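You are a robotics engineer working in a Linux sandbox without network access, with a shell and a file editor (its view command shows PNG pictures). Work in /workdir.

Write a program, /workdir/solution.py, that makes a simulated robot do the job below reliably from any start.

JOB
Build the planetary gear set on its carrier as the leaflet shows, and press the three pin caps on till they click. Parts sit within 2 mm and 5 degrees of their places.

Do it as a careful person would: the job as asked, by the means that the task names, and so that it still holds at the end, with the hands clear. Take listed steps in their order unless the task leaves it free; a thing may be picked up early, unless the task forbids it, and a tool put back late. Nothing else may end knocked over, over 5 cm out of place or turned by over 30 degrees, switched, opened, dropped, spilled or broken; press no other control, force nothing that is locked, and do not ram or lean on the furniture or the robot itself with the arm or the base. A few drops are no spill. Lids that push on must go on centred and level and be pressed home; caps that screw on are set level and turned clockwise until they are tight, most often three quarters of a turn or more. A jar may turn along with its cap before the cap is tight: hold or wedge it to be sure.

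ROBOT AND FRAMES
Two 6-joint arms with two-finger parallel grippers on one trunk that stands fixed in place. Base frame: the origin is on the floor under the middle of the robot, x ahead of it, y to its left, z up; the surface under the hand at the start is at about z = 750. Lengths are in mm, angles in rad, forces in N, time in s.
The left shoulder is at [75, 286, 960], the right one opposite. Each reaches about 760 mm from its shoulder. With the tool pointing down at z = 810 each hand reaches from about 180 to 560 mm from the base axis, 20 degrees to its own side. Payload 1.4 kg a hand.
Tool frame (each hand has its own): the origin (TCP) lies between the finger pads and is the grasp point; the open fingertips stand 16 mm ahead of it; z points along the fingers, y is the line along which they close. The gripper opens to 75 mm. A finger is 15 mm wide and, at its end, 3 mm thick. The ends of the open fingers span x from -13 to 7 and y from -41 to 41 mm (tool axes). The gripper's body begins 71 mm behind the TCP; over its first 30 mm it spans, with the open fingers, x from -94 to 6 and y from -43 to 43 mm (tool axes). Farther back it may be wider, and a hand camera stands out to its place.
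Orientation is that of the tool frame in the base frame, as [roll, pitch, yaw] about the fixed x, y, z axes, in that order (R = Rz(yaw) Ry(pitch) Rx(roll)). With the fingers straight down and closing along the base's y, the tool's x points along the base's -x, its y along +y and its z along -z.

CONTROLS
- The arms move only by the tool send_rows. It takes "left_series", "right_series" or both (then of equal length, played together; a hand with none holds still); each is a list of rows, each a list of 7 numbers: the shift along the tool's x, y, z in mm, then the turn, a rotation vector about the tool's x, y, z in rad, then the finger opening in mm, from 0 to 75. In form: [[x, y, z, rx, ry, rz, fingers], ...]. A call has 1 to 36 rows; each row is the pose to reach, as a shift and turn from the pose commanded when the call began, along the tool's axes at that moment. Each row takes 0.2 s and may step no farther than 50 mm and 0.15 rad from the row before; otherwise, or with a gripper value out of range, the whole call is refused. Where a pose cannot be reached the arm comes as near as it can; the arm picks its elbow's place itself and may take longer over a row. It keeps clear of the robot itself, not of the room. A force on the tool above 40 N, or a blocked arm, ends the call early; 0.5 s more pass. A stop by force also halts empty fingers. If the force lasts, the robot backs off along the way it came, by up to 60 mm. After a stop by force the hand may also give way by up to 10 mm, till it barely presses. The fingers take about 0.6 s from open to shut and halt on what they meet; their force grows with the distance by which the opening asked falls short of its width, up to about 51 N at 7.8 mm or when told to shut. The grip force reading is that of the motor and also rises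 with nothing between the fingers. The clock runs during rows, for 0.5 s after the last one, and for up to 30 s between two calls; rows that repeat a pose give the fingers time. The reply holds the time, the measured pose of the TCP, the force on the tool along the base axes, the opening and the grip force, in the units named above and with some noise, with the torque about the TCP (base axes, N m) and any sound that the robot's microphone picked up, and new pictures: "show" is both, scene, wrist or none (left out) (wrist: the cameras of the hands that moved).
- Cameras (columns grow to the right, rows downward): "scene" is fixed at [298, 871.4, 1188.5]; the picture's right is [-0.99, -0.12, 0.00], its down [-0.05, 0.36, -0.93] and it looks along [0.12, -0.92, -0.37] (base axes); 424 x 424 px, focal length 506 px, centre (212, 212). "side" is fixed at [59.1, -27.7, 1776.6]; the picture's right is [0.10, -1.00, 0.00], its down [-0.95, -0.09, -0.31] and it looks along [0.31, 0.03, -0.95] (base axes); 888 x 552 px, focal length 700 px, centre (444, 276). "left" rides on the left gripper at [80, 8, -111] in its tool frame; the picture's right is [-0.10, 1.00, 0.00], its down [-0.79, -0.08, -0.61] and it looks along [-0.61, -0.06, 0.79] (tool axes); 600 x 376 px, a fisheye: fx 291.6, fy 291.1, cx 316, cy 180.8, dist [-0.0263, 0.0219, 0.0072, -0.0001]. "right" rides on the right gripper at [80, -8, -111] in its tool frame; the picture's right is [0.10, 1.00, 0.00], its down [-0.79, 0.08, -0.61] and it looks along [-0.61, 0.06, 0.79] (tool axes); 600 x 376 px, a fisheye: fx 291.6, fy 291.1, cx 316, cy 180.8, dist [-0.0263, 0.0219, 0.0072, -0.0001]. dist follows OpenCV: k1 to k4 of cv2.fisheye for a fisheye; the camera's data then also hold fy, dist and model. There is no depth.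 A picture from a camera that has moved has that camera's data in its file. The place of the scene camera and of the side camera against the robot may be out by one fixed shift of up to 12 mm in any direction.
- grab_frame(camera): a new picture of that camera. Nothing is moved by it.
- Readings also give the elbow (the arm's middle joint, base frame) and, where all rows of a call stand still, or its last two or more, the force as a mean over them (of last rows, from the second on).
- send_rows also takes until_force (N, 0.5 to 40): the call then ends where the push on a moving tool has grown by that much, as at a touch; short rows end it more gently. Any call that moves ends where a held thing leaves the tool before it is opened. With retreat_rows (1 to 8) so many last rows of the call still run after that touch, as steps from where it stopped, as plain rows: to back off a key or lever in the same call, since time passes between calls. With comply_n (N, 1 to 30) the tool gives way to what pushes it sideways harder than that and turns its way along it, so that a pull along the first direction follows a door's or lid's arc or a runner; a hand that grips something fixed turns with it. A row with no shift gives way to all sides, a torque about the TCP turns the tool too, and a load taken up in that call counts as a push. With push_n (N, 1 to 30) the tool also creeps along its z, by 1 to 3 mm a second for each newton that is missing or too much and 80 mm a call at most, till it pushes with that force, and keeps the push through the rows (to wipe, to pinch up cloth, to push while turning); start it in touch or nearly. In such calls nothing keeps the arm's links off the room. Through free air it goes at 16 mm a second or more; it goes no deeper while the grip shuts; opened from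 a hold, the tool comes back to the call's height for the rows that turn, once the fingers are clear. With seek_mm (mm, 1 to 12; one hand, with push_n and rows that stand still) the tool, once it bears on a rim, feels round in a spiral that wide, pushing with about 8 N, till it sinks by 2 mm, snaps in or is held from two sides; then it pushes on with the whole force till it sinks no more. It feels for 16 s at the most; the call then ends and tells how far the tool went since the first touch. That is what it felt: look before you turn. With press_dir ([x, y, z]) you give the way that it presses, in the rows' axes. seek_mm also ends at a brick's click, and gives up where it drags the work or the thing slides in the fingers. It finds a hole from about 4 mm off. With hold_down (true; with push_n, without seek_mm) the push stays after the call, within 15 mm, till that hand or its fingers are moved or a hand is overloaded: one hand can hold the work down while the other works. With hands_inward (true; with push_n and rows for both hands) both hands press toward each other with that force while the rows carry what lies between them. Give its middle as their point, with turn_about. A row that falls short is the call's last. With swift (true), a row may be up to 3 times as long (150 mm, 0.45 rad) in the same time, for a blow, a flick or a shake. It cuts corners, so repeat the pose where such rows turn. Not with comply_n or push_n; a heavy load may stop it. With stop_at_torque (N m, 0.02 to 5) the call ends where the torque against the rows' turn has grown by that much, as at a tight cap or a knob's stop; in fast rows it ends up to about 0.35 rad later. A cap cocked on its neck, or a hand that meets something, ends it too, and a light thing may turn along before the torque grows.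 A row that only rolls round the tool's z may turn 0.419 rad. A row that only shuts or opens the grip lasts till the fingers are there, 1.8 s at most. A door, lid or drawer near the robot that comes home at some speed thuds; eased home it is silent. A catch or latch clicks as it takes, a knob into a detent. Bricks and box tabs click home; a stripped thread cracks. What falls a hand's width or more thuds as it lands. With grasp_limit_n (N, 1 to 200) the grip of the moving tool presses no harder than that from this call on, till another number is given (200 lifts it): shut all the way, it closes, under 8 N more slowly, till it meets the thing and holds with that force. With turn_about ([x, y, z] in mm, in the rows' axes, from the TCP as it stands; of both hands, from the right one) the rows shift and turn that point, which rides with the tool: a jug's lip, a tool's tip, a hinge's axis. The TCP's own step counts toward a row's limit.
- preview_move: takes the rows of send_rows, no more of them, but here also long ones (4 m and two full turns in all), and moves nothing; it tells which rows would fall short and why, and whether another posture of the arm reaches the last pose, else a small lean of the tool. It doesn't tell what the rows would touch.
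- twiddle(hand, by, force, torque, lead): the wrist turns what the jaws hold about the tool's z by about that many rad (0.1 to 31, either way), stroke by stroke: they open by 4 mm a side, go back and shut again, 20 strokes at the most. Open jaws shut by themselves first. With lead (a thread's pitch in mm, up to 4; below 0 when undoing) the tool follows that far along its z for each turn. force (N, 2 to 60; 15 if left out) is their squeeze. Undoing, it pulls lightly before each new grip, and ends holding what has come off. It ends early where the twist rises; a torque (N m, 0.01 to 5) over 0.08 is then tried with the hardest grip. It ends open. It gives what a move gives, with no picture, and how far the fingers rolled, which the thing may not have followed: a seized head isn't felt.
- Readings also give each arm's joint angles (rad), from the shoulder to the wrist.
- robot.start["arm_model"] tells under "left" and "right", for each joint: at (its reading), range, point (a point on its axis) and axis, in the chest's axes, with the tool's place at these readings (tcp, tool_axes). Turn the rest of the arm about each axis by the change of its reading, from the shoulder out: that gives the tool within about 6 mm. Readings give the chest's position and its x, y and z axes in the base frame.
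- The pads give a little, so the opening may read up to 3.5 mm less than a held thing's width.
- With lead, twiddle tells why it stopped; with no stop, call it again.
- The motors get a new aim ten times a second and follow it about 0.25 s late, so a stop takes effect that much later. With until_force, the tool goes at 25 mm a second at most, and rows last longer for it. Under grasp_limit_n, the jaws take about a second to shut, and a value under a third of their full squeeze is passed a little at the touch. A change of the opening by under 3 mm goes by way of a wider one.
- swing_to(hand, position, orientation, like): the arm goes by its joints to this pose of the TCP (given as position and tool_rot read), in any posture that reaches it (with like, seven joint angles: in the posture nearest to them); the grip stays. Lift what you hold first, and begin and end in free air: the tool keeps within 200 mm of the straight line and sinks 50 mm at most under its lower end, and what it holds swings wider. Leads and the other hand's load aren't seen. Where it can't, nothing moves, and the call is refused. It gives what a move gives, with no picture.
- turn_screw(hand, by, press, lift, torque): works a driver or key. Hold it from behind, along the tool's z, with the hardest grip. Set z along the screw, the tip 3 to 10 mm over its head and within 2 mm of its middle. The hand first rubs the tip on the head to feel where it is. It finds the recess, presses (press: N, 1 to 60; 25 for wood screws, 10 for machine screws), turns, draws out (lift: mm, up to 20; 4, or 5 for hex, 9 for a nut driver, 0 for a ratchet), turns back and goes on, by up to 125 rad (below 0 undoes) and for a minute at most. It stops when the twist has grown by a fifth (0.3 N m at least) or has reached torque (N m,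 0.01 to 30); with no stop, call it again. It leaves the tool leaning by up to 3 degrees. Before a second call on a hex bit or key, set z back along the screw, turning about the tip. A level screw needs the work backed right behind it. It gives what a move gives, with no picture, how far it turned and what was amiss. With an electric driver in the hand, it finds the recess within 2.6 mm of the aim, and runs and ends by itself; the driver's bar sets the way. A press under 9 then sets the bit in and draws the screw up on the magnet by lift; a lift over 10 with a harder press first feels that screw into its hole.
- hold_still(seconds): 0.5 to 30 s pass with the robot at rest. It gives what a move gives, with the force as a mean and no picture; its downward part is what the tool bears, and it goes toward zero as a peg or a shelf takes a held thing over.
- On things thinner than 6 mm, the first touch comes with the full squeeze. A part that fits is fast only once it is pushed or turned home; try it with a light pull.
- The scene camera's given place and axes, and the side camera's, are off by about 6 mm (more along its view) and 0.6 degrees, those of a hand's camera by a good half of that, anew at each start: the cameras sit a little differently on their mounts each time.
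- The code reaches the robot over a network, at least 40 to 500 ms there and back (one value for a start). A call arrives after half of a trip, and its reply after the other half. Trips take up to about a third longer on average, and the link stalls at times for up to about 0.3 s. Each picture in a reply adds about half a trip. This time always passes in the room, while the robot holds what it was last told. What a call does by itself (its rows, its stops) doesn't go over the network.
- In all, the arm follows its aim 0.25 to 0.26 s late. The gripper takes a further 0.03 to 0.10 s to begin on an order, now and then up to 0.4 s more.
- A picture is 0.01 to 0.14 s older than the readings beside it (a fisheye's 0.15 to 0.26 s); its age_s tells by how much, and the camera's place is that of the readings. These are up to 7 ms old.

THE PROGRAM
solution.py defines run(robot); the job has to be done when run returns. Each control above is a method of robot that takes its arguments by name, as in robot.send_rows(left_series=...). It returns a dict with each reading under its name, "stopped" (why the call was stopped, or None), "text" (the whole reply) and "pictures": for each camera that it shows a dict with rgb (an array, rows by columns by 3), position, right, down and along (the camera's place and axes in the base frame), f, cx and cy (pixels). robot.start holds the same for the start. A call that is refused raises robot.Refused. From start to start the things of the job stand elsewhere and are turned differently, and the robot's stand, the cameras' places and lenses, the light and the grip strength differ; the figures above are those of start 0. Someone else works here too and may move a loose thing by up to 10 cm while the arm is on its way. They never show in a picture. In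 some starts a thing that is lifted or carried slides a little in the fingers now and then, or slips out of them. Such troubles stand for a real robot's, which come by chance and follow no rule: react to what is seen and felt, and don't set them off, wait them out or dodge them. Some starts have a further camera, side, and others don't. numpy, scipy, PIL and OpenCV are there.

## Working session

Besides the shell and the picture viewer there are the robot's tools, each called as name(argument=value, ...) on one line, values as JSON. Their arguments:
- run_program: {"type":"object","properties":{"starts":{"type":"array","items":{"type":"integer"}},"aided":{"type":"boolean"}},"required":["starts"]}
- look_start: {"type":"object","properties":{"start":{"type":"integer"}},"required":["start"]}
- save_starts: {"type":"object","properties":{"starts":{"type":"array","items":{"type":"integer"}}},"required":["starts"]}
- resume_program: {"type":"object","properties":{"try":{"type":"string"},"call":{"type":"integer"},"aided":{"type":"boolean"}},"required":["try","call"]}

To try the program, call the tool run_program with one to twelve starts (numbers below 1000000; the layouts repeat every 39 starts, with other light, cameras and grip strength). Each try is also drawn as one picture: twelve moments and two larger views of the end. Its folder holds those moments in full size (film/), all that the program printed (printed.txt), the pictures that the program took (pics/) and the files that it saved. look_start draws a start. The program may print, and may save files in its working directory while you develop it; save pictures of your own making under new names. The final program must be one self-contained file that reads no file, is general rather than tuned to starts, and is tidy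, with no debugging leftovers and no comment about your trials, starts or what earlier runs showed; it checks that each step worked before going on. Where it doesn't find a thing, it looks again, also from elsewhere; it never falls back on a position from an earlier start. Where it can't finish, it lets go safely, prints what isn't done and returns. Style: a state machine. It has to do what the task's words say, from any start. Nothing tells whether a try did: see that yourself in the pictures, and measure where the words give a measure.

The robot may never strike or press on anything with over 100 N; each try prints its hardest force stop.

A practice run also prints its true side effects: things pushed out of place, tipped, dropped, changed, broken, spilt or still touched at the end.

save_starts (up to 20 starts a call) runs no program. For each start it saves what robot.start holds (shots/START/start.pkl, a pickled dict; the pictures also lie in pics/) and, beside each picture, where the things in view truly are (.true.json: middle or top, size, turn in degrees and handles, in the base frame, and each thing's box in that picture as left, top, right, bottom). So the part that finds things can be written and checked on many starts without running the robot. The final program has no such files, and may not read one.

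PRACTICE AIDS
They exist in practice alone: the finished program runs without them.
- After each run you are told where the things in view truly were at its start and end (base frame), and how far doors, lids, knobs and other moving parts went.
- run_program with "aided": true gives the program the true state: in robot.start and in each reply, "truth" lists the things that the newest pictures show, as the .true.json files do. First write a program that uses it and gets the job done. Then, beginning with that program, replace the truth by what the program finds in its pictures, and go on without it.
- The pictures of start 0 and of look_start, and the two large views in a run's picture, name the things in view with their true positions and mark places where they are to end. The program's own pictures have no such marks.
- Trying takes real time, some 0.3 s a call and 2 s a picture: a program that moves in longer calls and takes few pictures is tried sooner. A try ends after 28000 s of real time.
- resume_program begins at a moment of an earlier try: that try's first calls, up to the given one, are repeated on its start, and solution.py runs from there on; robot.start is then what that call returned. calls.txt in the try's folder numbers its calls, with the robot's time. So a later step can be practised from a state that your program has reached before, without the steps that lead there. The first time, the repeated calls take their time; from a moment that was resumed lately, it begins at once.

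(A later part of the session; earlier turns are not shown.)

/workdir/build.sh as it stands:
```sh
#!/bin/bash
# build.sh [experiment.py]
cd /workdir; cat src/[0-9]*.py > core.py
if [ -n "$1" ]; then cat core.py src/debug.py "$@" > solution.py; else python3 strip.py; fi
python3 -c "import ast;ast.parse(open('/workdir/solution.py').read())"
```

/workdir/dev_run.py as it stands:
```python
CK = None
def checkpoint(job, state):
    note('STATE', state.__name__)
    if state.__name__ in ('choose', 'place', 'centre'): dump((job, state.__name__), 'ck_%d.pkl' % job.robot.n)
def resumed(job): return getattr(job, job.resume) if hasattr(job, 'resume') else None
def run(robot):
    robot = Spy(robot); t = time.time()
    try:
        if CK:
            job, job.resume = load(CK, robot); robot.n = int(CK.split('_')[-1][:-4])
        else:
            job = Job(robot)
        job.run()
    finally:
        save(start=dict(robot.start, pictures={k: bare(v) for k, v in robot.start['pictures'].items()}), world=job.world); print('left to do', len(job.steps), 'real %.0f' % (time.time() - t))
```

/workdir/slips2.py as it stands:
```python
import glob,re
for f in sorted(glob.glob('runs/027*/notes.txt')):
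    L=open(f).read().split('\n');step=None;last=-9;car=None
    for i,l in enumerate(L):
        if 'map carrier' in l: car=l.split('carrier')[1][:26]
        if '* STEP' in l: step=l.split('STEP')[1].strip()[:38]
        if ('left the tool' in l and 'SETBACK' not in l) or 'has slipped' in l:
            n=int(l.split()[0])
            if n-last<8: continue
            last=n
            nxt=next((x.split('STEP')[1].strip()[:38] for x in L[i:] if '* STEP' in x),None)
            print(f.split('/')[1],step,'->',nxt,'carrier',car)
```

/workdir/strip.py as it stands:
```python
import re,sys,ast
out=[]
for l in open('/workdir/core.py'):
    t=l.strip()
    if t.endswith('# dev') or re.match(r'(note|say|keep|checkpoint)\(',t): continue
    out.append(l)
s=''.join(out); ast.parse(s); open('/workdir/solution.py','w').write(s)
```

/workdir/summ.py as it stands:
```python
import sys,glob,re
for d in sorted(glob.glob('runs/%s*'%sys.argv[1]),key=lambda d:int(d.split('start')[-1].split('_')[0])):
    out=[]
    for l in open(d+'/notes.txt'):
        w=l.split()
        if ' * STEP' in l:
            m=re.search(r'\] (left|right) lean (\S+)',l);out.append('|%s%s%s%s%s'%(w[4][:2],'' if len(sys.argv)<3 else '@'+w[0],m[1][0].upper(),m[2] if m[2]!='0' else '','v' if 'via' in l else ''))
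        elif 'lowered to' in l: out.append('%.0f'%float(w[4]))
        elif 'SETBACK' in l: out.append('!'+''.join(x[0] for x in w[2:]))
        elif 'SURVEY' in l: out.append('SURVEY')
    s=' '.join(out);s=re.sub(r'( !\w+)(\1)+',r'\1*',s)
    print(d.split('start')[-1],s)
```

View /workdir/v/a.png

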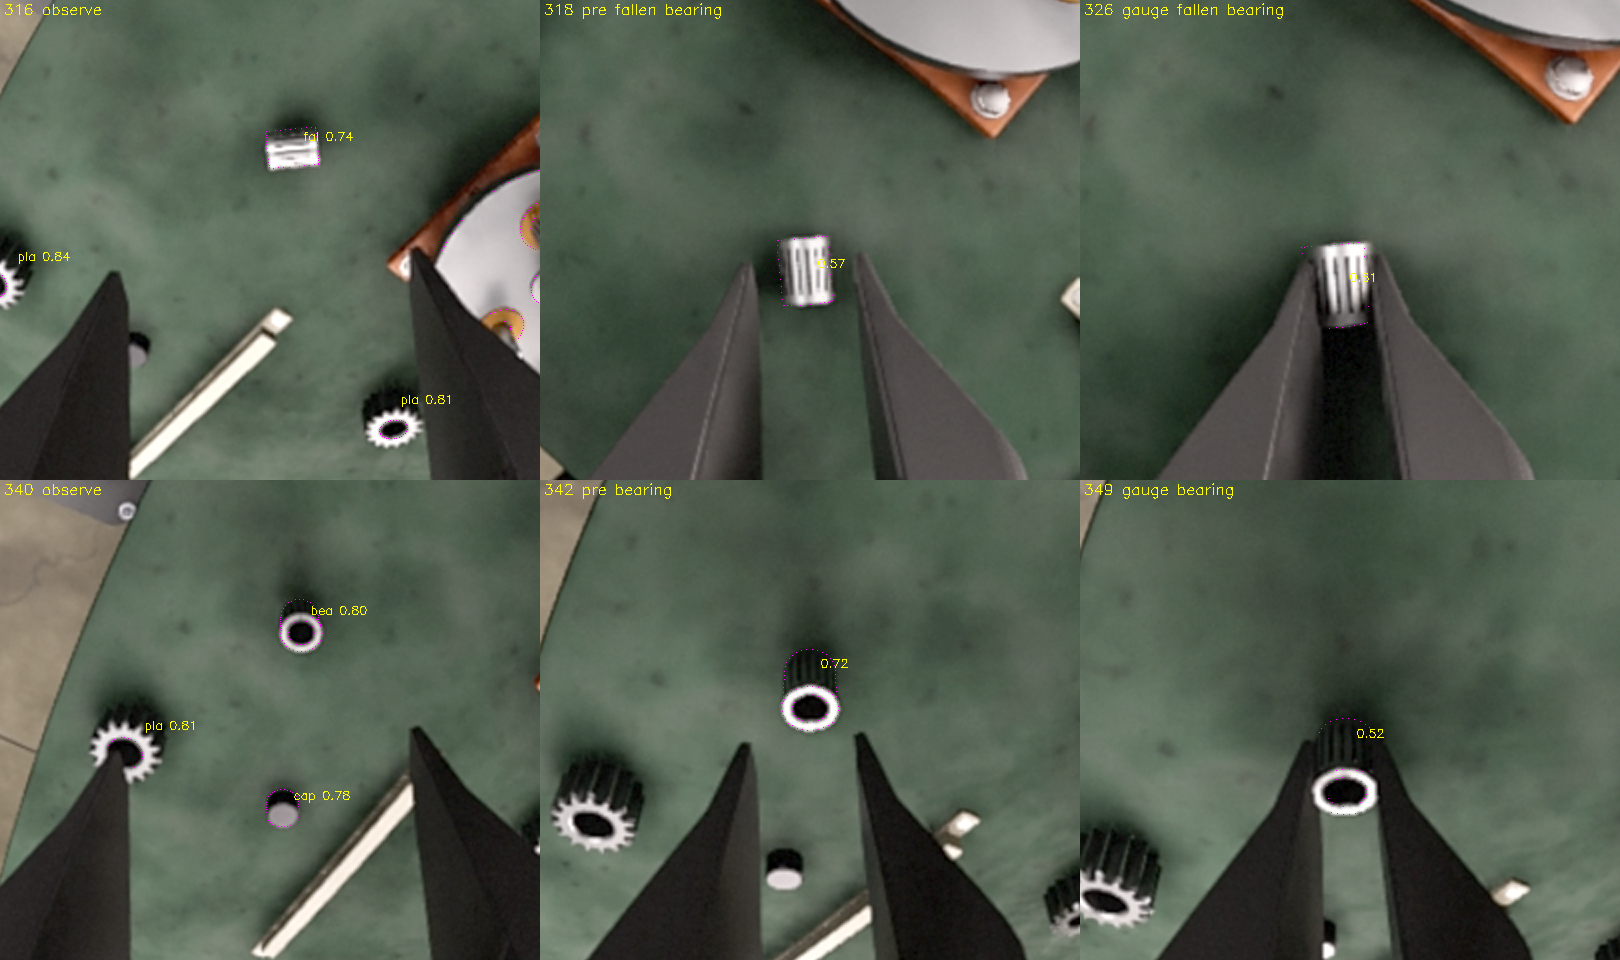

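```bash
cd /workdir && cp -r src src_030 && sed -i "s#runs/027\*#runs/02[1-7]*#" slips2.py && python3 slips2.py | cut -c1-200
```

```text
021_start198 12 cap [327.52 -86.65 750.  ] left lea -> 12 cap [385.44 187.54 750.  ] left lea carrier  [456.08  76.71 780.  ] 9.
021_start232 9 planet [206.69 -64.93 750.  ] left l -> 9 planet [250.87 -84.75 750.  ] left l carrier  [378.02 115.51 780.  ] 9.
024_start242 0 washer [479.53 -99.62 750.24] left l -> 0 washer [ 506.02 -145.72  750.36] rig carrier  [500.76  83.51 780.  ] 9.
024_start253 1 washer [ 228.62 -138.01  750.42] rig -> 1 washer [200.32 -56.76 750.4 ] right  carrier  [387.57   2.32 780.  ] 9.
024_start256 9 planet [ 296.56 -219.86  750.  ] rig -> 9 planet [ 303.46 -190.96  750.  ] lef carrier  [436.86 117.97 780.  ] 9.
024_start257 8 planet [ 530.26 -202.26  750.  ] rig -> 8 planet [ 546.08 -137.76  750.  ] rig carrier  [450.     8.96 780.  ] 9.
024_start268 9 planet [310.85 -26.88 750.  ] left l -> 9 planet [336.09  -5.41 750.  ] left l carrier  [482.41 103.26 780.  ] 9.
025_start311 6 sun [329.55 263.14 750.  ] left lean -> None carrier  [491.98  23.17 780.  ] 9.
027_start315 2 washer [320.33  22.08 750.34] left l -> 2 washer [377.34  32.94 749.86] left l carrier  [455.79  77.23 780.  ] 9.
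027_start315 5 bearing [ 294.09 -262.46  750.  ] ri -> None carrier  [455.79  77.23 780.  ] 9.
027_start318 8 planet [ 505.92 -177.08  750.  ] rig -> 8 planet [424.46 130.59 750.  ] left l carrier  [440.08  20.65 780.  ] 9.
027_start318 12 cap [ 254.09 -186.15  750.  ] left  -> 12 cap [560.23 -91.51 750.  ] right le carrier  [440.08  20.65 780.  ] 9.
027_start320 0 washer [526.6  -49.5  750.36] left l -> 0 washer [479.85 -98.14 750.32] left l carrier  [500.99  84.14 780.  ] 9.
027_start320 0 washer [479.85 -98.14 750.32] left l -> 0 washer [ 506.44 -144.1   750.39] rig carrier  [500.99  84.14 780.  ] 9.
027_start322 2 washer [512.57 -68.4  750.36] right  -> 2 washer [500.74 -66.59 750.37] right  carrier  [446.5  170.11 780.  ] 9.
027_start322 2 washer [500.74 -66.59 750.37] right  -> 2 washer [411.06 -33.22 749.96] left l carrier  [446.5  170.11 780.  ] 9.
027_start338 10 ring [446.09 317.7  750.  ] left le -> 10 ring [443.82 329.21 750.  ] left le carrier  [437.92 124.88 780.  ] 9.
```

```bash
cd /workdir && ./build.sh dev_run.py && tail -20 solution.py | head -5
```

```text
def say(*a): note('*', *a)
CK = None
def checkpoint(job, state):
    note('STATE', state.__name__)
    if state.__name__ in ('choose', 'place'): dump((job, state.__name__), 'ck_%d.pkl' % job.robot.n)
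```

run_program(starts=[341,342,343,344,345,346,347,348,349,353,355,360])

```text
start 341: the program ran to its end; ended at 1371 s after 591 calls; force stops 0; side effects: none; picture: runs/031_start341/film.png
truly, at the start (base frame, mm): pinion washer middle [349.0, -143.0, 751.0], turned -55.0 degrees; needle bearing middle [236.0, -71.0, 760.0], turned -66.0 degrees; planet pinion middle [434.0, -133.0, 760.0], turned 160.0 degrees; pinion washer middle [200.0, -210.0, 751.0], turned -82.0 degrees; needle bearing middle [247.0, -121.0, 760.0], turned -23.0 degrees; planet pinion middle [346.0, -365.0, 760.0], turned -112.0 degrees; pinion washer middle [397.0, -228.0, 751.0], turned -116.0 degrees; needle bearing middle [287.0, 68.0, 760.0], turned 64.0 degrees; planet pinion middle [210.0, -286.0, 760.0], turned 165.0 degrees; sun pinion middle [485.0, 64.0, 773.0], turned -7.0 degrees; ring gear middle [372.0, 207.0, 759.0], turned -114.0 degrees; carrier spider middle [194.0, 204.0, 758.0], turned 117.0 degrees; pin cap middle [473.0, -251.0, 755.0], turned -145.0 degrees; pin cap middle [336.0, -213.0, 755.0], turned 33.0 degrees; pin cap middle [373.0, -306.0, 755.0], turned 37.0 degrees; planet carrier middle [345.0, -35.0, 786.0], turned -90.0 degrees
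truly, at the end (base frame, mm): pinion washer middle [373.0, -18.0, 781.0], turned -41.0 degrees; needle bearing middle [316.0, -19.0, 792.0], turned -87.0 degrees; planet pinion middle [373.0, -18.0, 792.0], turned 168.0 degrees; pinion washer middle [345.0, -67.0, 781.0], turned -161.0 degrees; needle bearing middle [345.0, -68.0, 792.0], turned -69.0 degrees; planet pinion middle [346.0, -67.0, 792.0], turned -28.0 degrees; pinion washer middle [316.0, -18.0, 781.0], turned -24.0 degrees; planet pinion middle [317.0, -19.0, 792.0], turned -98.0 degrees; sun pinion middle [345.0, -35.0, 805.0], turned -22.0 degrees; ring gear middle [344.0, -34.0, 789.0], turned -167.0 degrees; carrier spider middle [338.0, -31.0, 810.0], turned 150.0 degrees; pin cap middle [345.0, -68.0, 812.0], turned -65.0 degrees; pin cap middle [373.0, -18.0, 812.0], turned 53.0 degrees; pin cap middle [316.0, -18.0, 812.0], turned 6.0 degrees; blue plug middle [300.0, -512.0, 758.0], turned 0.0 degrees; yellow plug middle [255.0, -512.0, 758.0], turned 0.0 degrees
left to do 0 real 2204

start 342: the program ran to its end; ended at 2536 s after 1014 calls; force stops 0; side effects: none; picture: runs/031_start342/film.png
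truly, at the start (base frame, mm): pinion washer middle [377.0, -73.0, 751.0], turned -75.0 degrees; needle bearing middle [546.0, -169.0, 760.0], turned -78.0 degrees; planet pinion middle [576.0, -81.0, 760.0], turned 168.0 degrees; pinion washer middle [424.0, -97.0, 762.0], turned -94.0 degrees; needle bearing middle [300.0, 15.0, 760.0], turned 61.0 degrees; planet pinion middle [368.0, -281.0, 760.0], turned -33.0 degrees; pinion washer middle [457.0, -215.0, 751.0], turned -91.0 degrees; needle bearing middle [328.0, -74.0, 760.0], turned 37.0 degrees; planet pinion middle [370.0, 41.0, 760.0], turned 149.0 degrees; sun pinion middle [392.0, 290.0, 773.0], turned -35.0 degrees; ring gear middle [567.0, 245.0, 759.0], turned -67.0 degrees; carrier spider middle [374.0, 200.0, 758.0], turned -12.0 degrees; pin cap middle [329.0, -140.0, 755.0], turned 98.0 degrees; pin cap middle [503.0, -99.0, 755.0], turned 32.0 degrees; pin cap middle [580.0, -140.0, 755.0], turned 93.0 degrees; planet carrier middle [495.0, 65.0, 786.0], turned -90.0 degrees
truly, at the end (base frame, mm): pinion washer middle [524.0, 81.0, 781.0], turned -46.0 degrees; needle bearing middle [495.0, 32.0, 792.0], turned -35.0 degrees; planet pinion middle [466.0, 81.0, 792.0], turned -138.0 degrees; pinion washer middle [494.0, 32.0, 781.0], turned -108.0 degrees; needle bearing middle [523.0, 81.0, 792.0], turned 106.0 degrees; planet pinion middle [495.0, 33.0, 792.0], turned 55.0 degrees; pinion washer middle [466.0, 82.0, 781.0], turned -41.0 degrees; needle bearing middle [466.0, 81.0, 792.0], turned 77.0 degrees; planet pinion middle [523.0, 81.0, 792.0], turned -161.0 degrees; sun pinion middle [494.0, 65.0, 805.0], turned -110.0 degrees; ring gear middle [496.0, 65.0, 789.0], turned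 -120.0 degrees; carrier spider middle [494.0, 57.0, 810.0], turned -90.0 degrees; pin cap middle [523.0, 81.0, 812.0], turned -173.0 degrees; pin cap middle [466.0, 82.0, 812.0], turned 82.0 degrees; pin cap middle [494.0, 32.0, 812.0], turned 163.0 degrees; red plug middle [360.0, -412.0, 758.0], turned 0.0 degrees
Setback: the planet does not go in
Setback: the planet does not go in
Setback: the spider is no longer there
left to do 0 real 3857

start 343: the program ran to its end; ended at 1708 s after 737 calls; force stops 0; side effects: none; picture: runs/031_start343/film.png
truly, at the start (base frame, mm): pinion washer middle [433.0, 73.0, 751.0], turned -120.0 degrees; needle bearing middle [497.0, -19.0, 760.0], turned -49.0 degrees; planet pinion middle [280.0, 77.0, 760.0], turned 36.0 degrees; pinion washer middle [451.0, -42.0, 751.0], turned -111.0 degrees; needle bearing middle [558.0, 75.0, 760.0], turned -4.0 degrees; planet pinion middle [464.0, -100.0, 760.0], turned -49.0 degrees; pinion washer middle [388.0, -136.0, 751.0], turned -54.0 degrees; needle bearing middle [566.0, 141.0, 760.0], turned 77.0 degrees; planet pinion middle [339.0, 172.0, 760.0], turned -145.0 degrees; sun pinion middle [352.0, 296.0, 773.0], turned -102.0 degrees; ring gear middle [520.0, 348.0, 759.0], turned -162.0 degrees; carrier spider middle [334.0, 388.0, 758.0], turned -65.0 degrees; pin cap middle [325.0, -32.0, 755.0], turned 145.0 degrees; pin cap middle [303.0, 8.0, 755.0], turned -163.0 degrees; pin cap middle [564.0, -117.0, 755.0], turned -116.0 degrees; planet carrier middle [445.0, 165.0, 786.0], turned -90.0 degrees
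truly, at the end (base frame, mm): pinion washer middle [474.0, 182.0, 781.0], turned -98.0 degrees; needle bearing middle [473.0, 182.0, 792.0], turned -34.0 degrees; planet pinion middle [473.0, 182.0, 792.0], turned 107.0 degrees; pinion washer middle [446.0, 133.0, 781.0], turned -126.0 degrees; needle bearing middle [417.0, 182.0, 792.0], turned -8.0 degrees; planet pinion middle [445.0, 133.0, 792.0], turned -62.0 degrees; pinion washer middle [417.0, 182.0, 781.0], turned -10.0 degrees; needle bearing middle [445.0, 133.0, 792.0], turned 59.0 degrees; planet pinion middle [417.0, 181.0, 792.0], turned -134.0 degrees; sun pinion middle [445.0, 165.0, 805.0], turned -112.0 degrees; ring gear middle [445.0, 166.0, 789.0], turned -171.0 degrees; carrier spider middle [445.0, 157.0, 810.0], turned -89.0 degrees; pin cap middle [473.0, 182.0, 812.0], turned -155.0 degrees; pin cap middle [416.0, 182.0, 812.0], turned -142.0 degrees; pin cap middle [445.0, 133.0, 812.0], turned -95.0 degrees; red plug middle [310.0, -312.0, 758.0], turned 0.0 degrees
Setback: the fingers did not close on the washer
Setback: the washer is no longer there
Setback: the fingers met something on their way round the planet
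left to do 0 real 2714

start 344: the program ran to its end; ended at 970 s after 389 calls; force stops 0; side effects: none; picture: runs/031_start344/film.png
truly, at the start (base frame, mm): pinion washer middle [534.0, -55.0, 751.0], turned -81.0 degrees; needle bearing middle [665.0, 167.0, 760.0], turned -86.0 degrees; planet pinion middle [617.0, 220.0, 760.0], turned 126.0 degrees; pinion washer middle [344.0, -20.0, 751.0], turned -108.0 degrees; needle bearing middle [671.0, 119.0, 760.0], turned -175.0 degrees; planet pinion middle [361.0, 65.0, 760.0], turned 46.0 degrees; pinion washer middle [493.0, -159.0, 751.0], turned -88.0 degrees; needle bearing middle [628.0, -97.0, 760.0], turned -134.0 degrees; planet pinion middle [624.0, -206.0, 760.0], turned 46.0 degrees; sun pinion middle [426.0, 171.0, 773.0], turned -175.0 degrees; ring gear middle [630.0, 347.0, 759.0], turned -12.0 degrees; carrier spider middle [455.0, 259.0, 758.0], turned -1.0 degrees; pin cap middle [554.0, -293.0, 755.0], turned -135.0 degrees; pin cap middle [433.0, -72.0, 755.0], turned 92.0 degrees; pin cap middle [433.0, -135.0, 755.0], turned 30.0 degrees; red plug middle [410.0, -362.0, 758.0], turned 0.0 degrees
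truly, at the end (base frame, mm): pinion washer middle [518.0, 134.0, 781.0], turned -14.0 degrees; needle bearing middle [665.0, 167.0, 760.0], turned -86.0 degrees; planet pinion middle [617.0, 220.0, 760.0], turned 126.0 degrees; pinion washer middle [575.0, 129.0, 781.0], turned -32.0 degrees; needle bearing middle [671.0, 119.0, 760.0], turned -175.0 degrees; planet pinion middle [361.0, 65.0, 760.0], turned 46.0 degrees; pinion washer middle [542.0, 82.0, 781.0], turned -37.0 degrees; needle bearing middle [628.0, -97.0, 760.0], turned -134.0 degrees; planet pinion middle [624.0, -206.0, 760.0], turned 46.0 degrees; sun pinion middle [426.0, 171.0, 773.0], turned -175.0 degrees; ring gear middle [630.0, 347.0, 759.0], turned -12.0 degrees; carrier spider middle [455.0, 259.0, 758.0], turned -1.0 degrees; pin cap middle [554.0, -293.0, 755.0], turned -135.0 degrees; pin cap middle [433.0, -72.0, 755.0], turned 92.0 degrees; pin cap middle [433.0, -135.0, 755.0], turned 30.0 degrees; red plug middle [410.0, -362.0, 758.0], turned 0.0 degrees
Setback: the fingers did not close on the washer
Setback: the washer is no longer there
Setback: the washer has slipped out
left to do 13 real 1278

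start 345: the program ran to its end; ended at 2050 s after 841 calls; force stops 0; side effects: none; picture: runs/031_start345/film.png
truly, at the start (base frame, mm): pinion washer middle [496.0, -13.0, 751.0], turned -113.0 degrees; needle bearing middle [583.0, 80.0, 760.0], turned -173.0 degrees; planet pinion middle [554.0, -90.0, 760.0], turned 118.0 degrees; pinion washer middle [296.0, -11.0, 751.0], turned -58.0 degrees; needle bearing middle [370.0, -24.0, 760.0], turned -116.0 degrees; planet pinion middle [321.0, -258.0, 760.0], turned 63.0 degrees; pinion washer middle [318.0, -141.0, 751.0], turned -60.0 degrees; needle bearing middle [567.0, 29.0, 760.0], turned -34.0 degrees; planet pinion middle [660.0, -189.0, 760.0], turned -15.0 degrees; sun pinion middle [575.0, 221.0, 773.0], turned -162.0 degrees; ring gear middle [475.0, 352.0, 759.0], turned 155.0 degrees; carrier spider middle [368.0, 85.0, 758.0], turned 161.0 degrees; pin cap middle [366.0, 253.0, 755.0], turned -139.0 degrees; pin cap middle [599.0, -8.0, 755.0], turned 41.0 degrees; pin cap middle [525.0, -171.0, 755.0], turned 121.0 degrees; planet carrier middle [495.0, 115.0, 786.0], turned -90.0 degrees
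truly, at the end (base frame, mm): pinion washer middle [523.0, 133.0, 781.0], turned -86.0 degrees; needle bearing middle [495.0, 83.0, 792.0], turned 148.0 degrees; planet pinion middle [467.0, 131.0, 792.0], turned 154.0 degrees; pinion washer middle [495.0, 83.0, 781.0], turned -66.0 degrees; needle bearing middle [523.0, 132.0, 792.0], turned -77.0 degrees; planet pinion middle [522.0, 132.0, 792.0], turned 155.0 degrees; pinion washer middle [466.0, 131.0, 781.0], turned -21.0 degrees; needle bearing middle [466.0, 132.0, 792.0], turned -36.0 degrees; planet pinion middle [496.0, 83.0, 792.0], turned 10.0 degrees; sun pinion middle [495.0, 115.0, 805.0], turned -152.0 degrees; ring gear middle [496.0, 115.0, 789.0], turned 159.0 degrees; carrier spider middle [488.0, 120.0, 810.0], turned 151.0 degrees; pin cap middle [495.0, 83.0, 812.0], turned 151.0 degrees; pin cap middle [466.0, 132.0, 812.0], turned 100.0 degrees; pin cap middle [523.0, 132.0, 812.0], turned -139.0 degrees; red plug middle [360.0, -362.0, 758.0], turned 0.0 degrees
Setback: the fingers did not close on the bearing
Setback: the gears do not show clearly
left to do 0 real 2896

start 346: the program ran to its end; ended at 2081 s after 755 calls; force stops 0; side effects: none; picture: runs/031_start346/film.png
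truly, at the start (base frame, mm): pinion washer middle [325.0, 93.0, 751.0], turned -57.0 degrees; needle bearing middle [638.0, -122.0, 760.0], turned -112.0 degrees; planet pinion middle [392.0, 95.0, 760.0], turned -51.0 degrees; pinion washer middle [300.0, -51.0, 751.0], turned -109.0 degrees; needle bearing middle [593.0, 189.0, 760.0], turned -61.0 degrees; planet pinion middle [338.0, -189.0, 760.0], turned -111.0 degrees; pinion washer middle [538.0, -105.0, 751.0], turned -121.0 degrees; needle bearing middle [596.0, -77.0, 760.0], turned -179.0 degrees; planet pinion middle [518.0, 9.0, 760.0], turned 13.0 degrees; sun pinion middle [381.0, 165.0, 773.0], turned 176.0 degrees; ring gear middle [526.0, 354.0, 759.0], turned -62.0 degrees; carrier spider middle [388.0, 292.0, 758.0], turned 17.0 degrees; pin cap middle [436.0, -202.0, 755.0], turned -148.0 degrees; pin cap middle [609.0, -12.0, 755.0], turned -22.0 degrees; pin cap middle [349.0, 39.0, 755.0], turned 84.0 degrees; red plug middle [360.0, -362.0, 758.0], turned 0.0 degrees
truly, at the end (base frame, mm): pinion washer middle [495.0, 82.0, 781.0], turned -80.0 degrees; needle bearing middle [495.0, 82.0, 792.0], turned -76.0 degrees; planet pinion middle [467.0, 132.0, 792.0], turned -53.0 degrees; pinion washer middle [523.0, 131.0, 781.0], turned -65.0 degrees; needle bearing middle [466.0, 132.0, 792.0], turned -87.0 degrees; planet pinion middle [524.0, 130.0, 792.0], turned -32.0 degrees; pinion washer middle [466.0, 132.0, 781.0], turned -87.0 degrees; needle bearing middle [523.0, 131.0, 792.0], turned -88.0 degrees; planet pinion middle [495.0, 82.0, 792.0], turned -42.0 degrees; sun pinion middle [494.0, 115.0, 805.0], turned 175.0 degrees; ring gear middle [494.0, 115.0, 789.0],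 turned -58.0 degrees; carrier spider middle [502.0, 119.0, 810.0], turned 30.0 degrees; pin cap middle [466.0, 132.0, 812.0], turned -89.0 degrees; pin cap middle [494.0, 82.0, 812.0], turned -33.0 degrees; pin cap middle [523.0, 131.0, 812.0], turned 144.0 degrees; red plug middle [360.0, -362.0, 758.0], turned 0.0 degrees
Setback: the washer is no longer there
left to do 0 real 3067

start 347: the program ran to its end; ended at 1112 s after 481 calls; force stops 0; side effects: none; picture: runs/031_start347/film.png
truly, at the start (base frame, mm): pinion washer middle [383.0, -88.0, 751.0], turned -118.0 degrees; needle bearing middle [386.0, -5.0, 760.0], turned -120.0 degrees; planet pinion middle [406.0, 128.0, 760.0], turned -114.0 degrees; pinion washer middle [492.0, -184.0, 751.0], turned -126.0 degrees; needle bearing middle [620.0, -10.0, 760.0], turned 33.0 degrees; planet pinion middle [343.0, -305.0, 760.0], turned 83.0 degrees; pinion washer middle [492.0, -260.0, 751.0], turned -56.0 degrees; needle bearing middle [507.0, -117.0, 760.0], turned 40.0 degrees; planet pinion middle [346.0, -225.0, 760.0], turned -55.0 degrees; sun pinion middle [308.0, 84.0, 773.0], turned -9.0 degrees; ring gear middle [571.0, 193.0, 759.0], turned 135.0 degrees; carrier spider middle [325.0, 248.0, 758.0], turned 15.0 degrees; pin cap middle [647.0, -56.0, 755.0], turned -35.0 degrees; pin cap middle [330.0, -172.0, 755.0], turned 158.0 degrees; pin cap middle [368.0, -132.0, 755.0], turned 24.0 degrees; planet carrier middle [495.0, 15.0, 786.0], turned -90.0 degrees
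truly, at the end (base frame, mm): pinion washer middle [486.0, -17.0, 781.0], turned -139.0 degrees; needle bearing middle [527.0, 23.0, 792.0], turned -148.0 degrees; planet pinion middle [406.0, 128.0, 760.0], turned -114.0 degrees; pinion washer middle [527.0, 23.0, 781.0], turned -46.0 degrees; needle bearing middle [485.0, -17.0, 792.0], turned 34.0 degrees; planet pinion middle [343.0, -305.0, 760.0], turned 83.0 degrees; pinion washer middle [472.0, 38.0, 781.0], turned -61.0 degrees; needle bearing middle [472.0, 38.0, 792.0], turned 52.0 degrees; planet pinion middle [346.0, -225.0, 760.0], turned -55.0 degrees; sun pinion middle [308.0, 84.0, 773.0], turned -9.0 degrees; ring gear middle [571.0, 193.0, 759.0], turned 135.0 degrees; carrier spider middle [325.0, 248.0, 758.0], turned 15.0 degrees; pin cap middle [647.0, -56.0, 755.0], turned -35.0 degrees; pin cap middle [330.0, -172.0, 755.0], turned 158.0 degrees; pin cap middle [368.0, -132.0, 755.0], turned 24.0 degrees; red plug middle [360.0, -462.0, 758.0], turned 0.0 degrees
Setback: stopped in row 8 (right hand): the held thing left the tool; the commanded pose is now the measured one
Setback: the bearing has not stayed on its seat
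left to do 10 real 1528

start 348: the program ran to its end; ended at 1645 s after 702 calls; force stops 0; side effects: none; picture: runs/031_start348/film.png
truly, at the start (base frame, mm): pinion washer middle [341.0, -43.0, 751.0], turned -113.0 degrees; needle bearing middle [300.0, -26.0, 760.0], turned -166.0 degrees; planet pinion middle [449.0, -304.0, 760.0], turned -162.0 degrees; pinion washer middle [494.0, -211.0, 751.0], turned -87.0 degrees; needle bearing middle [309.0, -125.0, 760.0], turned -67.0 degrees; planet pinion middle [639.0, 58.0, 760.0], turned -137.0 degrees; pinion washer middle [331.0, -183.0, 751.0], turned -82.0 degrees; needle bearing middle [387.0, -109.0, 760.0], turned -175.0 degrees; planet pinion middle [509.0, -123.0, 760.0], turned 177.0 degrees; sun pinion middle [442.0, 165.0, 773.0], turned -154.0 degrees; ring gear middle [598.0, 296.0, 759.0], turned 94.0 degrees; carrier spider middle [445.0, 275.0, 758.0], turned -55.0 degrees; pin cap middle [490.0, -71.0, 755.0], turned -120.0 degrees; pin cap middle [328.0, 71.0, 755.0], turned 121.0 degrees; pin cap middle [343.0, -222.0, 755.0], turned -166.0 degrees; planet carrier middle [495.0, 15.0, 786.0], turned -90.0 degrees
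truly, at the end (base frame, mm): pinion washer middle [467.0, 31.0, 781.0], turned -89.0 degrees; needle bearing middle [524.0, 31.0, 792.0], turned -128.0 degrees; planet pinion middle [466.0, 30.0, 792.0], turned -80.0 degrees; pinion washer middle [495.0, -18.0, 781.0], turned -30.0 degrees; needle bearing middle [466.0, 31.0, 792.0], turned -24.0 degrees; planet pinion middle [496.0, -18.0, 792.0], turned 164.0 degrees; pinion washer middle [524.0, 31.0, 781.0], turned -32.0 degrees; needle bearing middle [496.0, -18.0, 792.0], turned 175.0 degrees; planet pinion middle [524.0, 30.0, 792.0], turned -163.0 degrees; sun pinion middle [495.0, 15.0, 805.0], turned 164.0 degrees; ring gear middle [496.0, 15.0, 789.0], turned 58.0 degrees; carrier spider middle [495.0, 7.0, 810.0], turned -90.0 degrees; pin cap middle [495.0, -18.0, 812.0], turned -109.0 degrees; pin cap middle [467.0, 31.0, 812.0], turned 131.0 degrees; pin cap middle [524.0, 31.0, 812.0], turned -78.0 degrees; red plug middle [360.0, -462.0, 758.0], turned 0.0 degrees
left to do 0 real 2980

start 349: the program ran to its end; ended at 772 s after 330 calls; force stops 0; side effects: none; picture: runs/031_start349/film.png
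truly, at the start (base frame, mm): pinion washer middle [332.0, -14.0, 760.0], turned -100.0 degrees; needle bearing middle [441.0, -55.0, 760.0], turned 97.0 degrees; planet pinion middle [409.0, 1.0, 760.0], turned -50.0 degrees; pinion washer middle [369.0, -104.0, 751.0], turned -62.0 degrees; needle bearing middle [258.0, 15.0, 760.0], turned 105.0 degrees; planet pinion middle [222.0, -63.0, 760.0], turned -170.0 degrees; pinion washer middle [279.0, -118.0, 751.0], turned -66.0 degrees; needle bearing middle [493.0, -54.0, 760.0], turned -3.0 degrees; planet pinion middle [417.0, -254.0, 760.0], turned -170.0 degrees; sun pinion middle [276.0, 284.0, 773.0], turned -115.0 degrees; ring gear middle [486.0, 333.0, 759.0], turned 97.0 degrees; carrier spider middle [369.0, 344.0, 758.0], turned -178.0 degrees; pin cap middle [282.0, 104.0, 755.0], turned 8.0 degrees; pin cap middle [431.0, -133.0, 755.0], turned -12.0 degrees; pin cap middle [493.0, 75.0, 755.0], turned 153.0 degrees; red plug middle [260.0, -362.0, 758.0], turned 0.0 degrees
truly, at the end (base frame, mm): pinion washer middle [332.0, -14.0, 760.0], turned -100.0 degrees; needle bearing middle [441.0, -55.0, 760.0], turned 97.0 degrees; planet pinion middle [409.0, 1.0, 760.0], turned -50.0 degrees; pinion washer middle [424.0, 131.0, 781.0], turned -22.0 degrees; needle bearing middle [258.0, 15.0, 760.0], turned 105.0 degrees; planet pinion middle [222.0, -63.0, 760.0], turned -170.0 degrees; pinion washer middle [366.0, 132.0, 781.0], turned -56.0 degrees; needle bearing middle [493.0, -54.0, 760.0], turned -3.0 degrees; planet pinion middle [417.0, -254.0, 760.0], turned -170.0 degrees; sun pinion middle [276.0, 284.0, 773.0], turned -115.0 degrees; ring gear middle [486.0, 333.0, 759.0],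 turned 97.0 degrees; carrier spider middle [369.0, 344.0, 758.0], turned -178.0 degrees; pin cap middle [282.0, 104.0, 755.0], turned 8.0 degrees; pin cap middle [431.0, -133.0, 755.0], turned -12.0 degrees; pin cap middle [493.0, 75.0, 755.0], turned 153.0 degrees; yellow plug middle [305.0, -362.0, 758.0], turned 0.0 degrees
Setback: the washer is no longer there
left to do 13 real 1108

start 353: the program ran to its end; ended at 1566 s after 635 calls; force stops 0; side effects: none; picture: runs/031_start353/film.png
truly, at the start (base frame, mm): pinion washer middle [368.0, -79.0, 751.0], turned -80.0 degrees; needle bearing middle [242.0, 85.0, 760.0], turned 22.0 degrees; planet pinion middle [263.0, 141.0, 760.0], turned -129.0 degrees; pinion washer middle [244.0, -40.0, 751.0], turned -100.0 degrees; needle bearing middle [392.0, -33.0, 760.0], turned 60.0 degrees; planet pinion middle [227.0, -205.0, 760.0], turned 82.0 degrees; pinion washer middle [342.0, -145.0, 751.0], turned -91.0 degrees; needle bearing middle [381.0, -219.0, 760.0], turned -109.0 degrees; planet pinion middle [522.0, 52.0, 760.0], turned 84.0 degrees; sun pinion middle [516.0, 118.0, 773.0], turned -41.0 degrees; ring gear middle [446.0, 236.0, 759.0], turned 97.0 degrees; carrier spider middle [255.0, 313.0, 758.0], turned 146.0 degrees; pin cap middle [229.0, 22.0, 755.0], turned 37.0 degrees; pin cap middle [405.0, -174.0, 755.0], turned 25.0 degrees; pin cap middle [265.0, -120.0, 755.0], turned -172.0 degrees; planet carrier middle [395.0, 65.0, 786.0], turned -90.0 degrees
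truly, at the end (base frame, mm): pinion washer middle [424.0, 81.0, 781.0], turned -51.0 degrees; needle bearing middle [366.0, 82.0, 792.0], turned 26.0 degrees; planet pinion middle [423.0, 82.0, 792.0], turned -74.0 degrees; pinion washer middle [367.0, 82.0, 781.0], turned -69.0 degrees; needle bearing middle [423.0, 81.0, 792.0], turned 50.0 degrees; planet pinion middle [393.0, 32.0, 792.0], turned -13.0 degrees; pinion washer middle [394.0, 32.0, 781.0], turned 1.0 degrees; needle bearing middle [394.0, 32.0, 792.0], turned -126.0 degrees; planet pinion middle [367.0, 83.0, 792.0], turned 82.0 degrees; sun pinion middle [395.0, 65.0, 805.0], turned -59.0 degrees; ring gear middle [395.0, 65.0, 789.0], turned 29.0 degrees; carrier spider middle [387.0, 69.0, 810.0], turned 149.0 degrees; pin cap middle [366.0, 82.0, 812.0], turned 68.0 degrees; pin cap middle [423.0, 81.0, 812.0], turned 34.0 degrees; pin cap middle [394.0, 32.0, 812.0], turned -133.0 degrees; yellow plug middle [305.0, -412.0, 758.0], turned 0.0 degrees
Setback: stopped in row 15 (right hand): the held thing left the tool; the commanded pose is now the measured one
Setback: the washer is no longer there
left to do 0 real 2509

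start 355: the program ran to its end; ended at 1813 s after 744 calls; force stops 0; side effects: none; picture: runs/031_start355/film.png
truly, at the start (base frame, mm): pinion washer middle [265.0, -14.0, 751.0], turned -51.0 degrees; needle bearing middle [346.0, 141.0, 760.0], turned -80.0 degrees; planet pinion middle [259.0, -277.0, 760.0], turned -154.0 degrees; pinion washer middle [420.0, -188.0, 751.0], turned -92.0 degrees; needle bearing middle [449.0, -299.0, 760.0], turned 89.0 degrees; planet pinion middle [515.0, -235.0, 760.0], turned -177.0 degrees; pinion washer middle [321.0, -148.0, 751.0], turned -78.0 degrees; needle bearing middle [315.0, 25.0, 760.0], turned 89.0 degrees; planet pinion middle [578.0, 4.0, 760.0], turned -112.0 degrees; sun pinion middle [270.0, -74.0, 773.0], turned 127.0 degrees; ring gear middle [538.0, 248.0, 759.0], turned 0.0 degrees; carrier spider middle [335.0, 301.0, 758.0], turned 21.0 degrees; pin cap middle [458.0, -88.0, 755.0], turned 67.0 degrees; pin cap middle [335.0, 210.0, 755.0], turned 172.0 degrees; pin cap middle [469.0, -161.0, 755.0], turned -82.0 degrees; planet carrier middle [445.0, 65.0, 786.0], turned -90.0 degrees
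truly, at the end (base frame, mm): pinion washer middle [444.0, 32.0, 781.0], turned -62.0 degrees; needle bearing middle [416.0, 82.0, 792.0], turned -79.0 degrees; planet pinion middle [445.0, 32.0, 792.0], turned -120.0 degrees; pinion washer middle [474.0, 82.0, 781.0], turned 10.0 degrees; needle bearing middle [445.0, 32.0, 792.0], turned 33.0 degrees; planet pinion middle [474.0, 81.0, 792.0], turned -61.0 degrees; pinion washer middle [417.0, 82.0, 781.0], turned -48.0 degrees; needle bearing middle [473.0, 81.0, 792.0], turned 151.0 degrees; planet pinion middle [416.0, 81.0, 792.0], turned -73.0 degrees; sun pinion middle [444.0, 66.0, 805.0], turned 119.0 degrees; ring gear middle [444.0, 66.0, 789.0], turned -53.0 degrees; carrier spider middle [445.0, 57.0, 810.0], turned -90.0 degrees; pin cap middle [444.0, 32.0, 812.0], turned 124.0 degrees; pin cap middle [473.0, 81.0, 812.0], turned -148.0 degrees; pin cap middle [416.0, 82.0, 812.0], turned -32.0 degrees; red plug middle [310.0, -412.0, 758.0], turned 0.0 degrees
left to do 0 real 2865

start 360: the program ran to its end; ended at 2053 s after 804 calls; force stops 0; side effects: none; picture: runs/031_start360/film.png
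truly, at the start (base frame, mm): pinion washer middle [347.0, -11.0, 751.0], turned -115.0 degrees; needle bearing middle [455.0, -182.0, 760.0], turned 74.0 degrees; planet pinion middle [494.0, -91.0, 760.0], turned 112.0 degrees; pinion washer middle [443.0, -100.0, 751.0], turned -85.0 degrees; needle bearing middle [581.0, 182.0, 760.0], turned 135.0 degrees; planet pinion middle [351.0, -92.0, 760.0], turned -62.0 degrees; pinion washer middle [520.0, -158.0, 751.0], turned -104.0 degrees; needle bearing middle [398.0, -241.0, 760.0], turned 101.0 degrees; planet pinion middle [550.0, -31.0, 760.0], turned 76.0 degrees; sun pinion middle [347.0, 383.0, 773.0], turned 98.0 degrees; ring gear middle [501.0, 319.0, 759.0], turned 13.0 degrees; carrier spider middle [330.0, 131.0, 758.0], turned -117.0 degrees; pin cap middle [468.0, -24.0, 755.0], turned -113.0 degrees; pin cap middle [636.0, 110.0, 755.0], turned 146.0 degrees; pin cap middle [378.0, 40.0, 755.0], turned 52.0 degrees; planet carrier middle [495.0, 115.0, 786.0], turned -90.0 degrees
truly, at the end (base frame, mm): pinion washer middle [523.0, 132.0, 781.0], turned -73.0 degrees; planet pinion middle [495.0, 83.0, 792.0], turned 90.0 degrees; pinion washer middle [495.0, 82.0, 781.0], turned -33.0 degrees; needle bearing middle [495.0, 83.0, 792.0], turned 96.0 degrees; planet pinion middle [523.0, 132.0, 792.0], turned -5.0 degrees; pinion washer middle [466.0, 132.0, 781.0], turned -57.0 degrees; planet pinion middle [466.0, 131.0, 792.0], turned 65.0 degrees; sun pinion middle [495.0, 115.0, 805.0], turned 62.0 degrees; ring gear middle [495.0, 115.0, 789.0], turned 26.0 degrees; carrier spider middle [488.0, 119.0, 810.0], turned 150.0 degrees; pin cap middle [523.0, 132.0, 812.0], turned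 -53.0 degrees; pin cap middle [495.0, 82.0, 812.0], turned 85.0 degrees; pin cap middle [466.0, 132.0, 812.0], turned 63.0 degrees; red plug middle [360.0, -362.0, 758.0], turned 0.0 degrees; yellow plug middle [405.0, -362.0, 758.0], turned 0.0 degrees; blue plug middle [450.0, -362.0, 758.0], turned 0.0 degrees
left to do 0 real 3154
```

```bash
cd /workdir; python3 summ.py 031 | head -150; wc -l src/*.py
```

```text
341 |waR -0 |waR -1 |waR-20 -2 |beR -2 |beR 0 |beR -0 |suL10 -1 |plR -2 |plR-10 -2 |plR -2 |riL -1 |spL-20 -1 |caR10 1 |caR10 1 |caR10 0
342 |waL20 -1 |waRv |waL10 0 |waRv |waL20 1 |beL20 -1 |beL10 -1 |beR30 -1 |suL10 -0 |plL20 -0 |plR20v |plL10 -1 |plR30 18 19 19 19 19 20 !tpdngi |plL40 18 29 17 44 18 30 !tpdngi |plR30 -0 |riL10 1 |spL !tsinlt |spL 0 |caL20 -0 |caR10v |caL10 2 |caR30 -0
343 |waL -1 |waL20 !tfdncotw |waL20 !twinlt |waL20 -1 |waL20 -0 |beL20 -2 |beL20 -1 |beL20 -1 |suL 0 |plL -1 |plL !tfmsotwrtp |plL 19 20 -0 |plRv |plL -0 |riL10 -0 |spL 0 |caL -0 |caL10 0 |caR20v |caL 1
344 |waL30 -1 |waL30 !tfdncotw |waRv |waL10 !twinlt |waL20 -1 |waL30 !twhso SURVEY SURVEY SURVEY SURVEY
345 |waL20 -0 |waL10 -1 |waL10 0 |beL10 -1 |beL30 -1 |beL20 !tfdncotb |beL40v |beL10 -0 |suL20 -1 |plRv |plL10 -1 |plR20v |plL -0 |plR40v |plL10 -0 |riL -2 |spL -1 |caR10v |caL10 0 |caR40v |caL10 -0 |caL10 1 !tgdnsc
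346 |waL10 -1 |waL !twinlt |waR10v |waL -1 |waL10 -0 |beR30v |beL10 -1 |beL20 -2 |beR30 -1 |suL10 -0 |plL20 -1 |plL -2 |plL20 -1 |riL -0 |spL10 0 |caL10 1 |caRv |caL10 1 |caR30v |caL10 1
347 |waR30 !sir8(hthtltttcpintmo |waRv |waL30 0 |waR20 0 |waR20 1 |beR30 -0 |beR20 -0 |beR40 -2 !tbhnsois SURVEY SURVEY SURVEY SURVEY
348 |waL20 -2 |waL10 -0 |waR20 0 |beL20 -1 |beL10 -2 |beR20 1 |suL20 -1 |plR30 -1 |plRv |plL10 -2 |plL40 -1 |riL10 0 |spL20 -1 |caL30 -2 |caL10 2 |caR20 1
349 |waL10 -1 |waL10 !twinlt |waL -0 SURVEY SURVEY SURVEY SURVEY
353 |waL10 -1 |waR10 !sir1(hthtltttcpintmo |waL -1 |waR !twinlt |waR -1 |beL10 -1 |beL 1 |beR -1 |suL10 -1 |plL 0 |plL20 -0 |plR -0 |riL 0 |spL 1 |caR20 1 |caL 1 |caR10 1
355 |waRv |waL -0 |waL20 -0 |waL -0 |beL -1 |beL -0 |beR -1 |suL -2 |plRv |plL -1 |plR30v |plL -1 |plR20 0 |riL10 -2 |spL -1 |caL10 1 |caRv |caL10 1 |caR20 -1
360 |waL10 -1 |waR10v |waL -1 |waRv |waL10 0 |beRv |beL10 -2 |beRv |beL -1 |beL20 -1 |suL10 -0 |plL10 -2 |plL30 -0 |plR10v |plL -2 |riL -1 |spL 0 |caL10 -0 |caL10 7 0 |caL30 9 8 9 2
  162 src/10_base.py
  177 src/20_shapes.py
  337 src/30_view.py
  206 src/40_world.py
  226 src/50_arm.py
  158 src/55_scout.py
  158 src/60_plan.py
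  264 src/70_handle.py
  226 src/80_job.py
   51 src/debug.py
 1965 total
```

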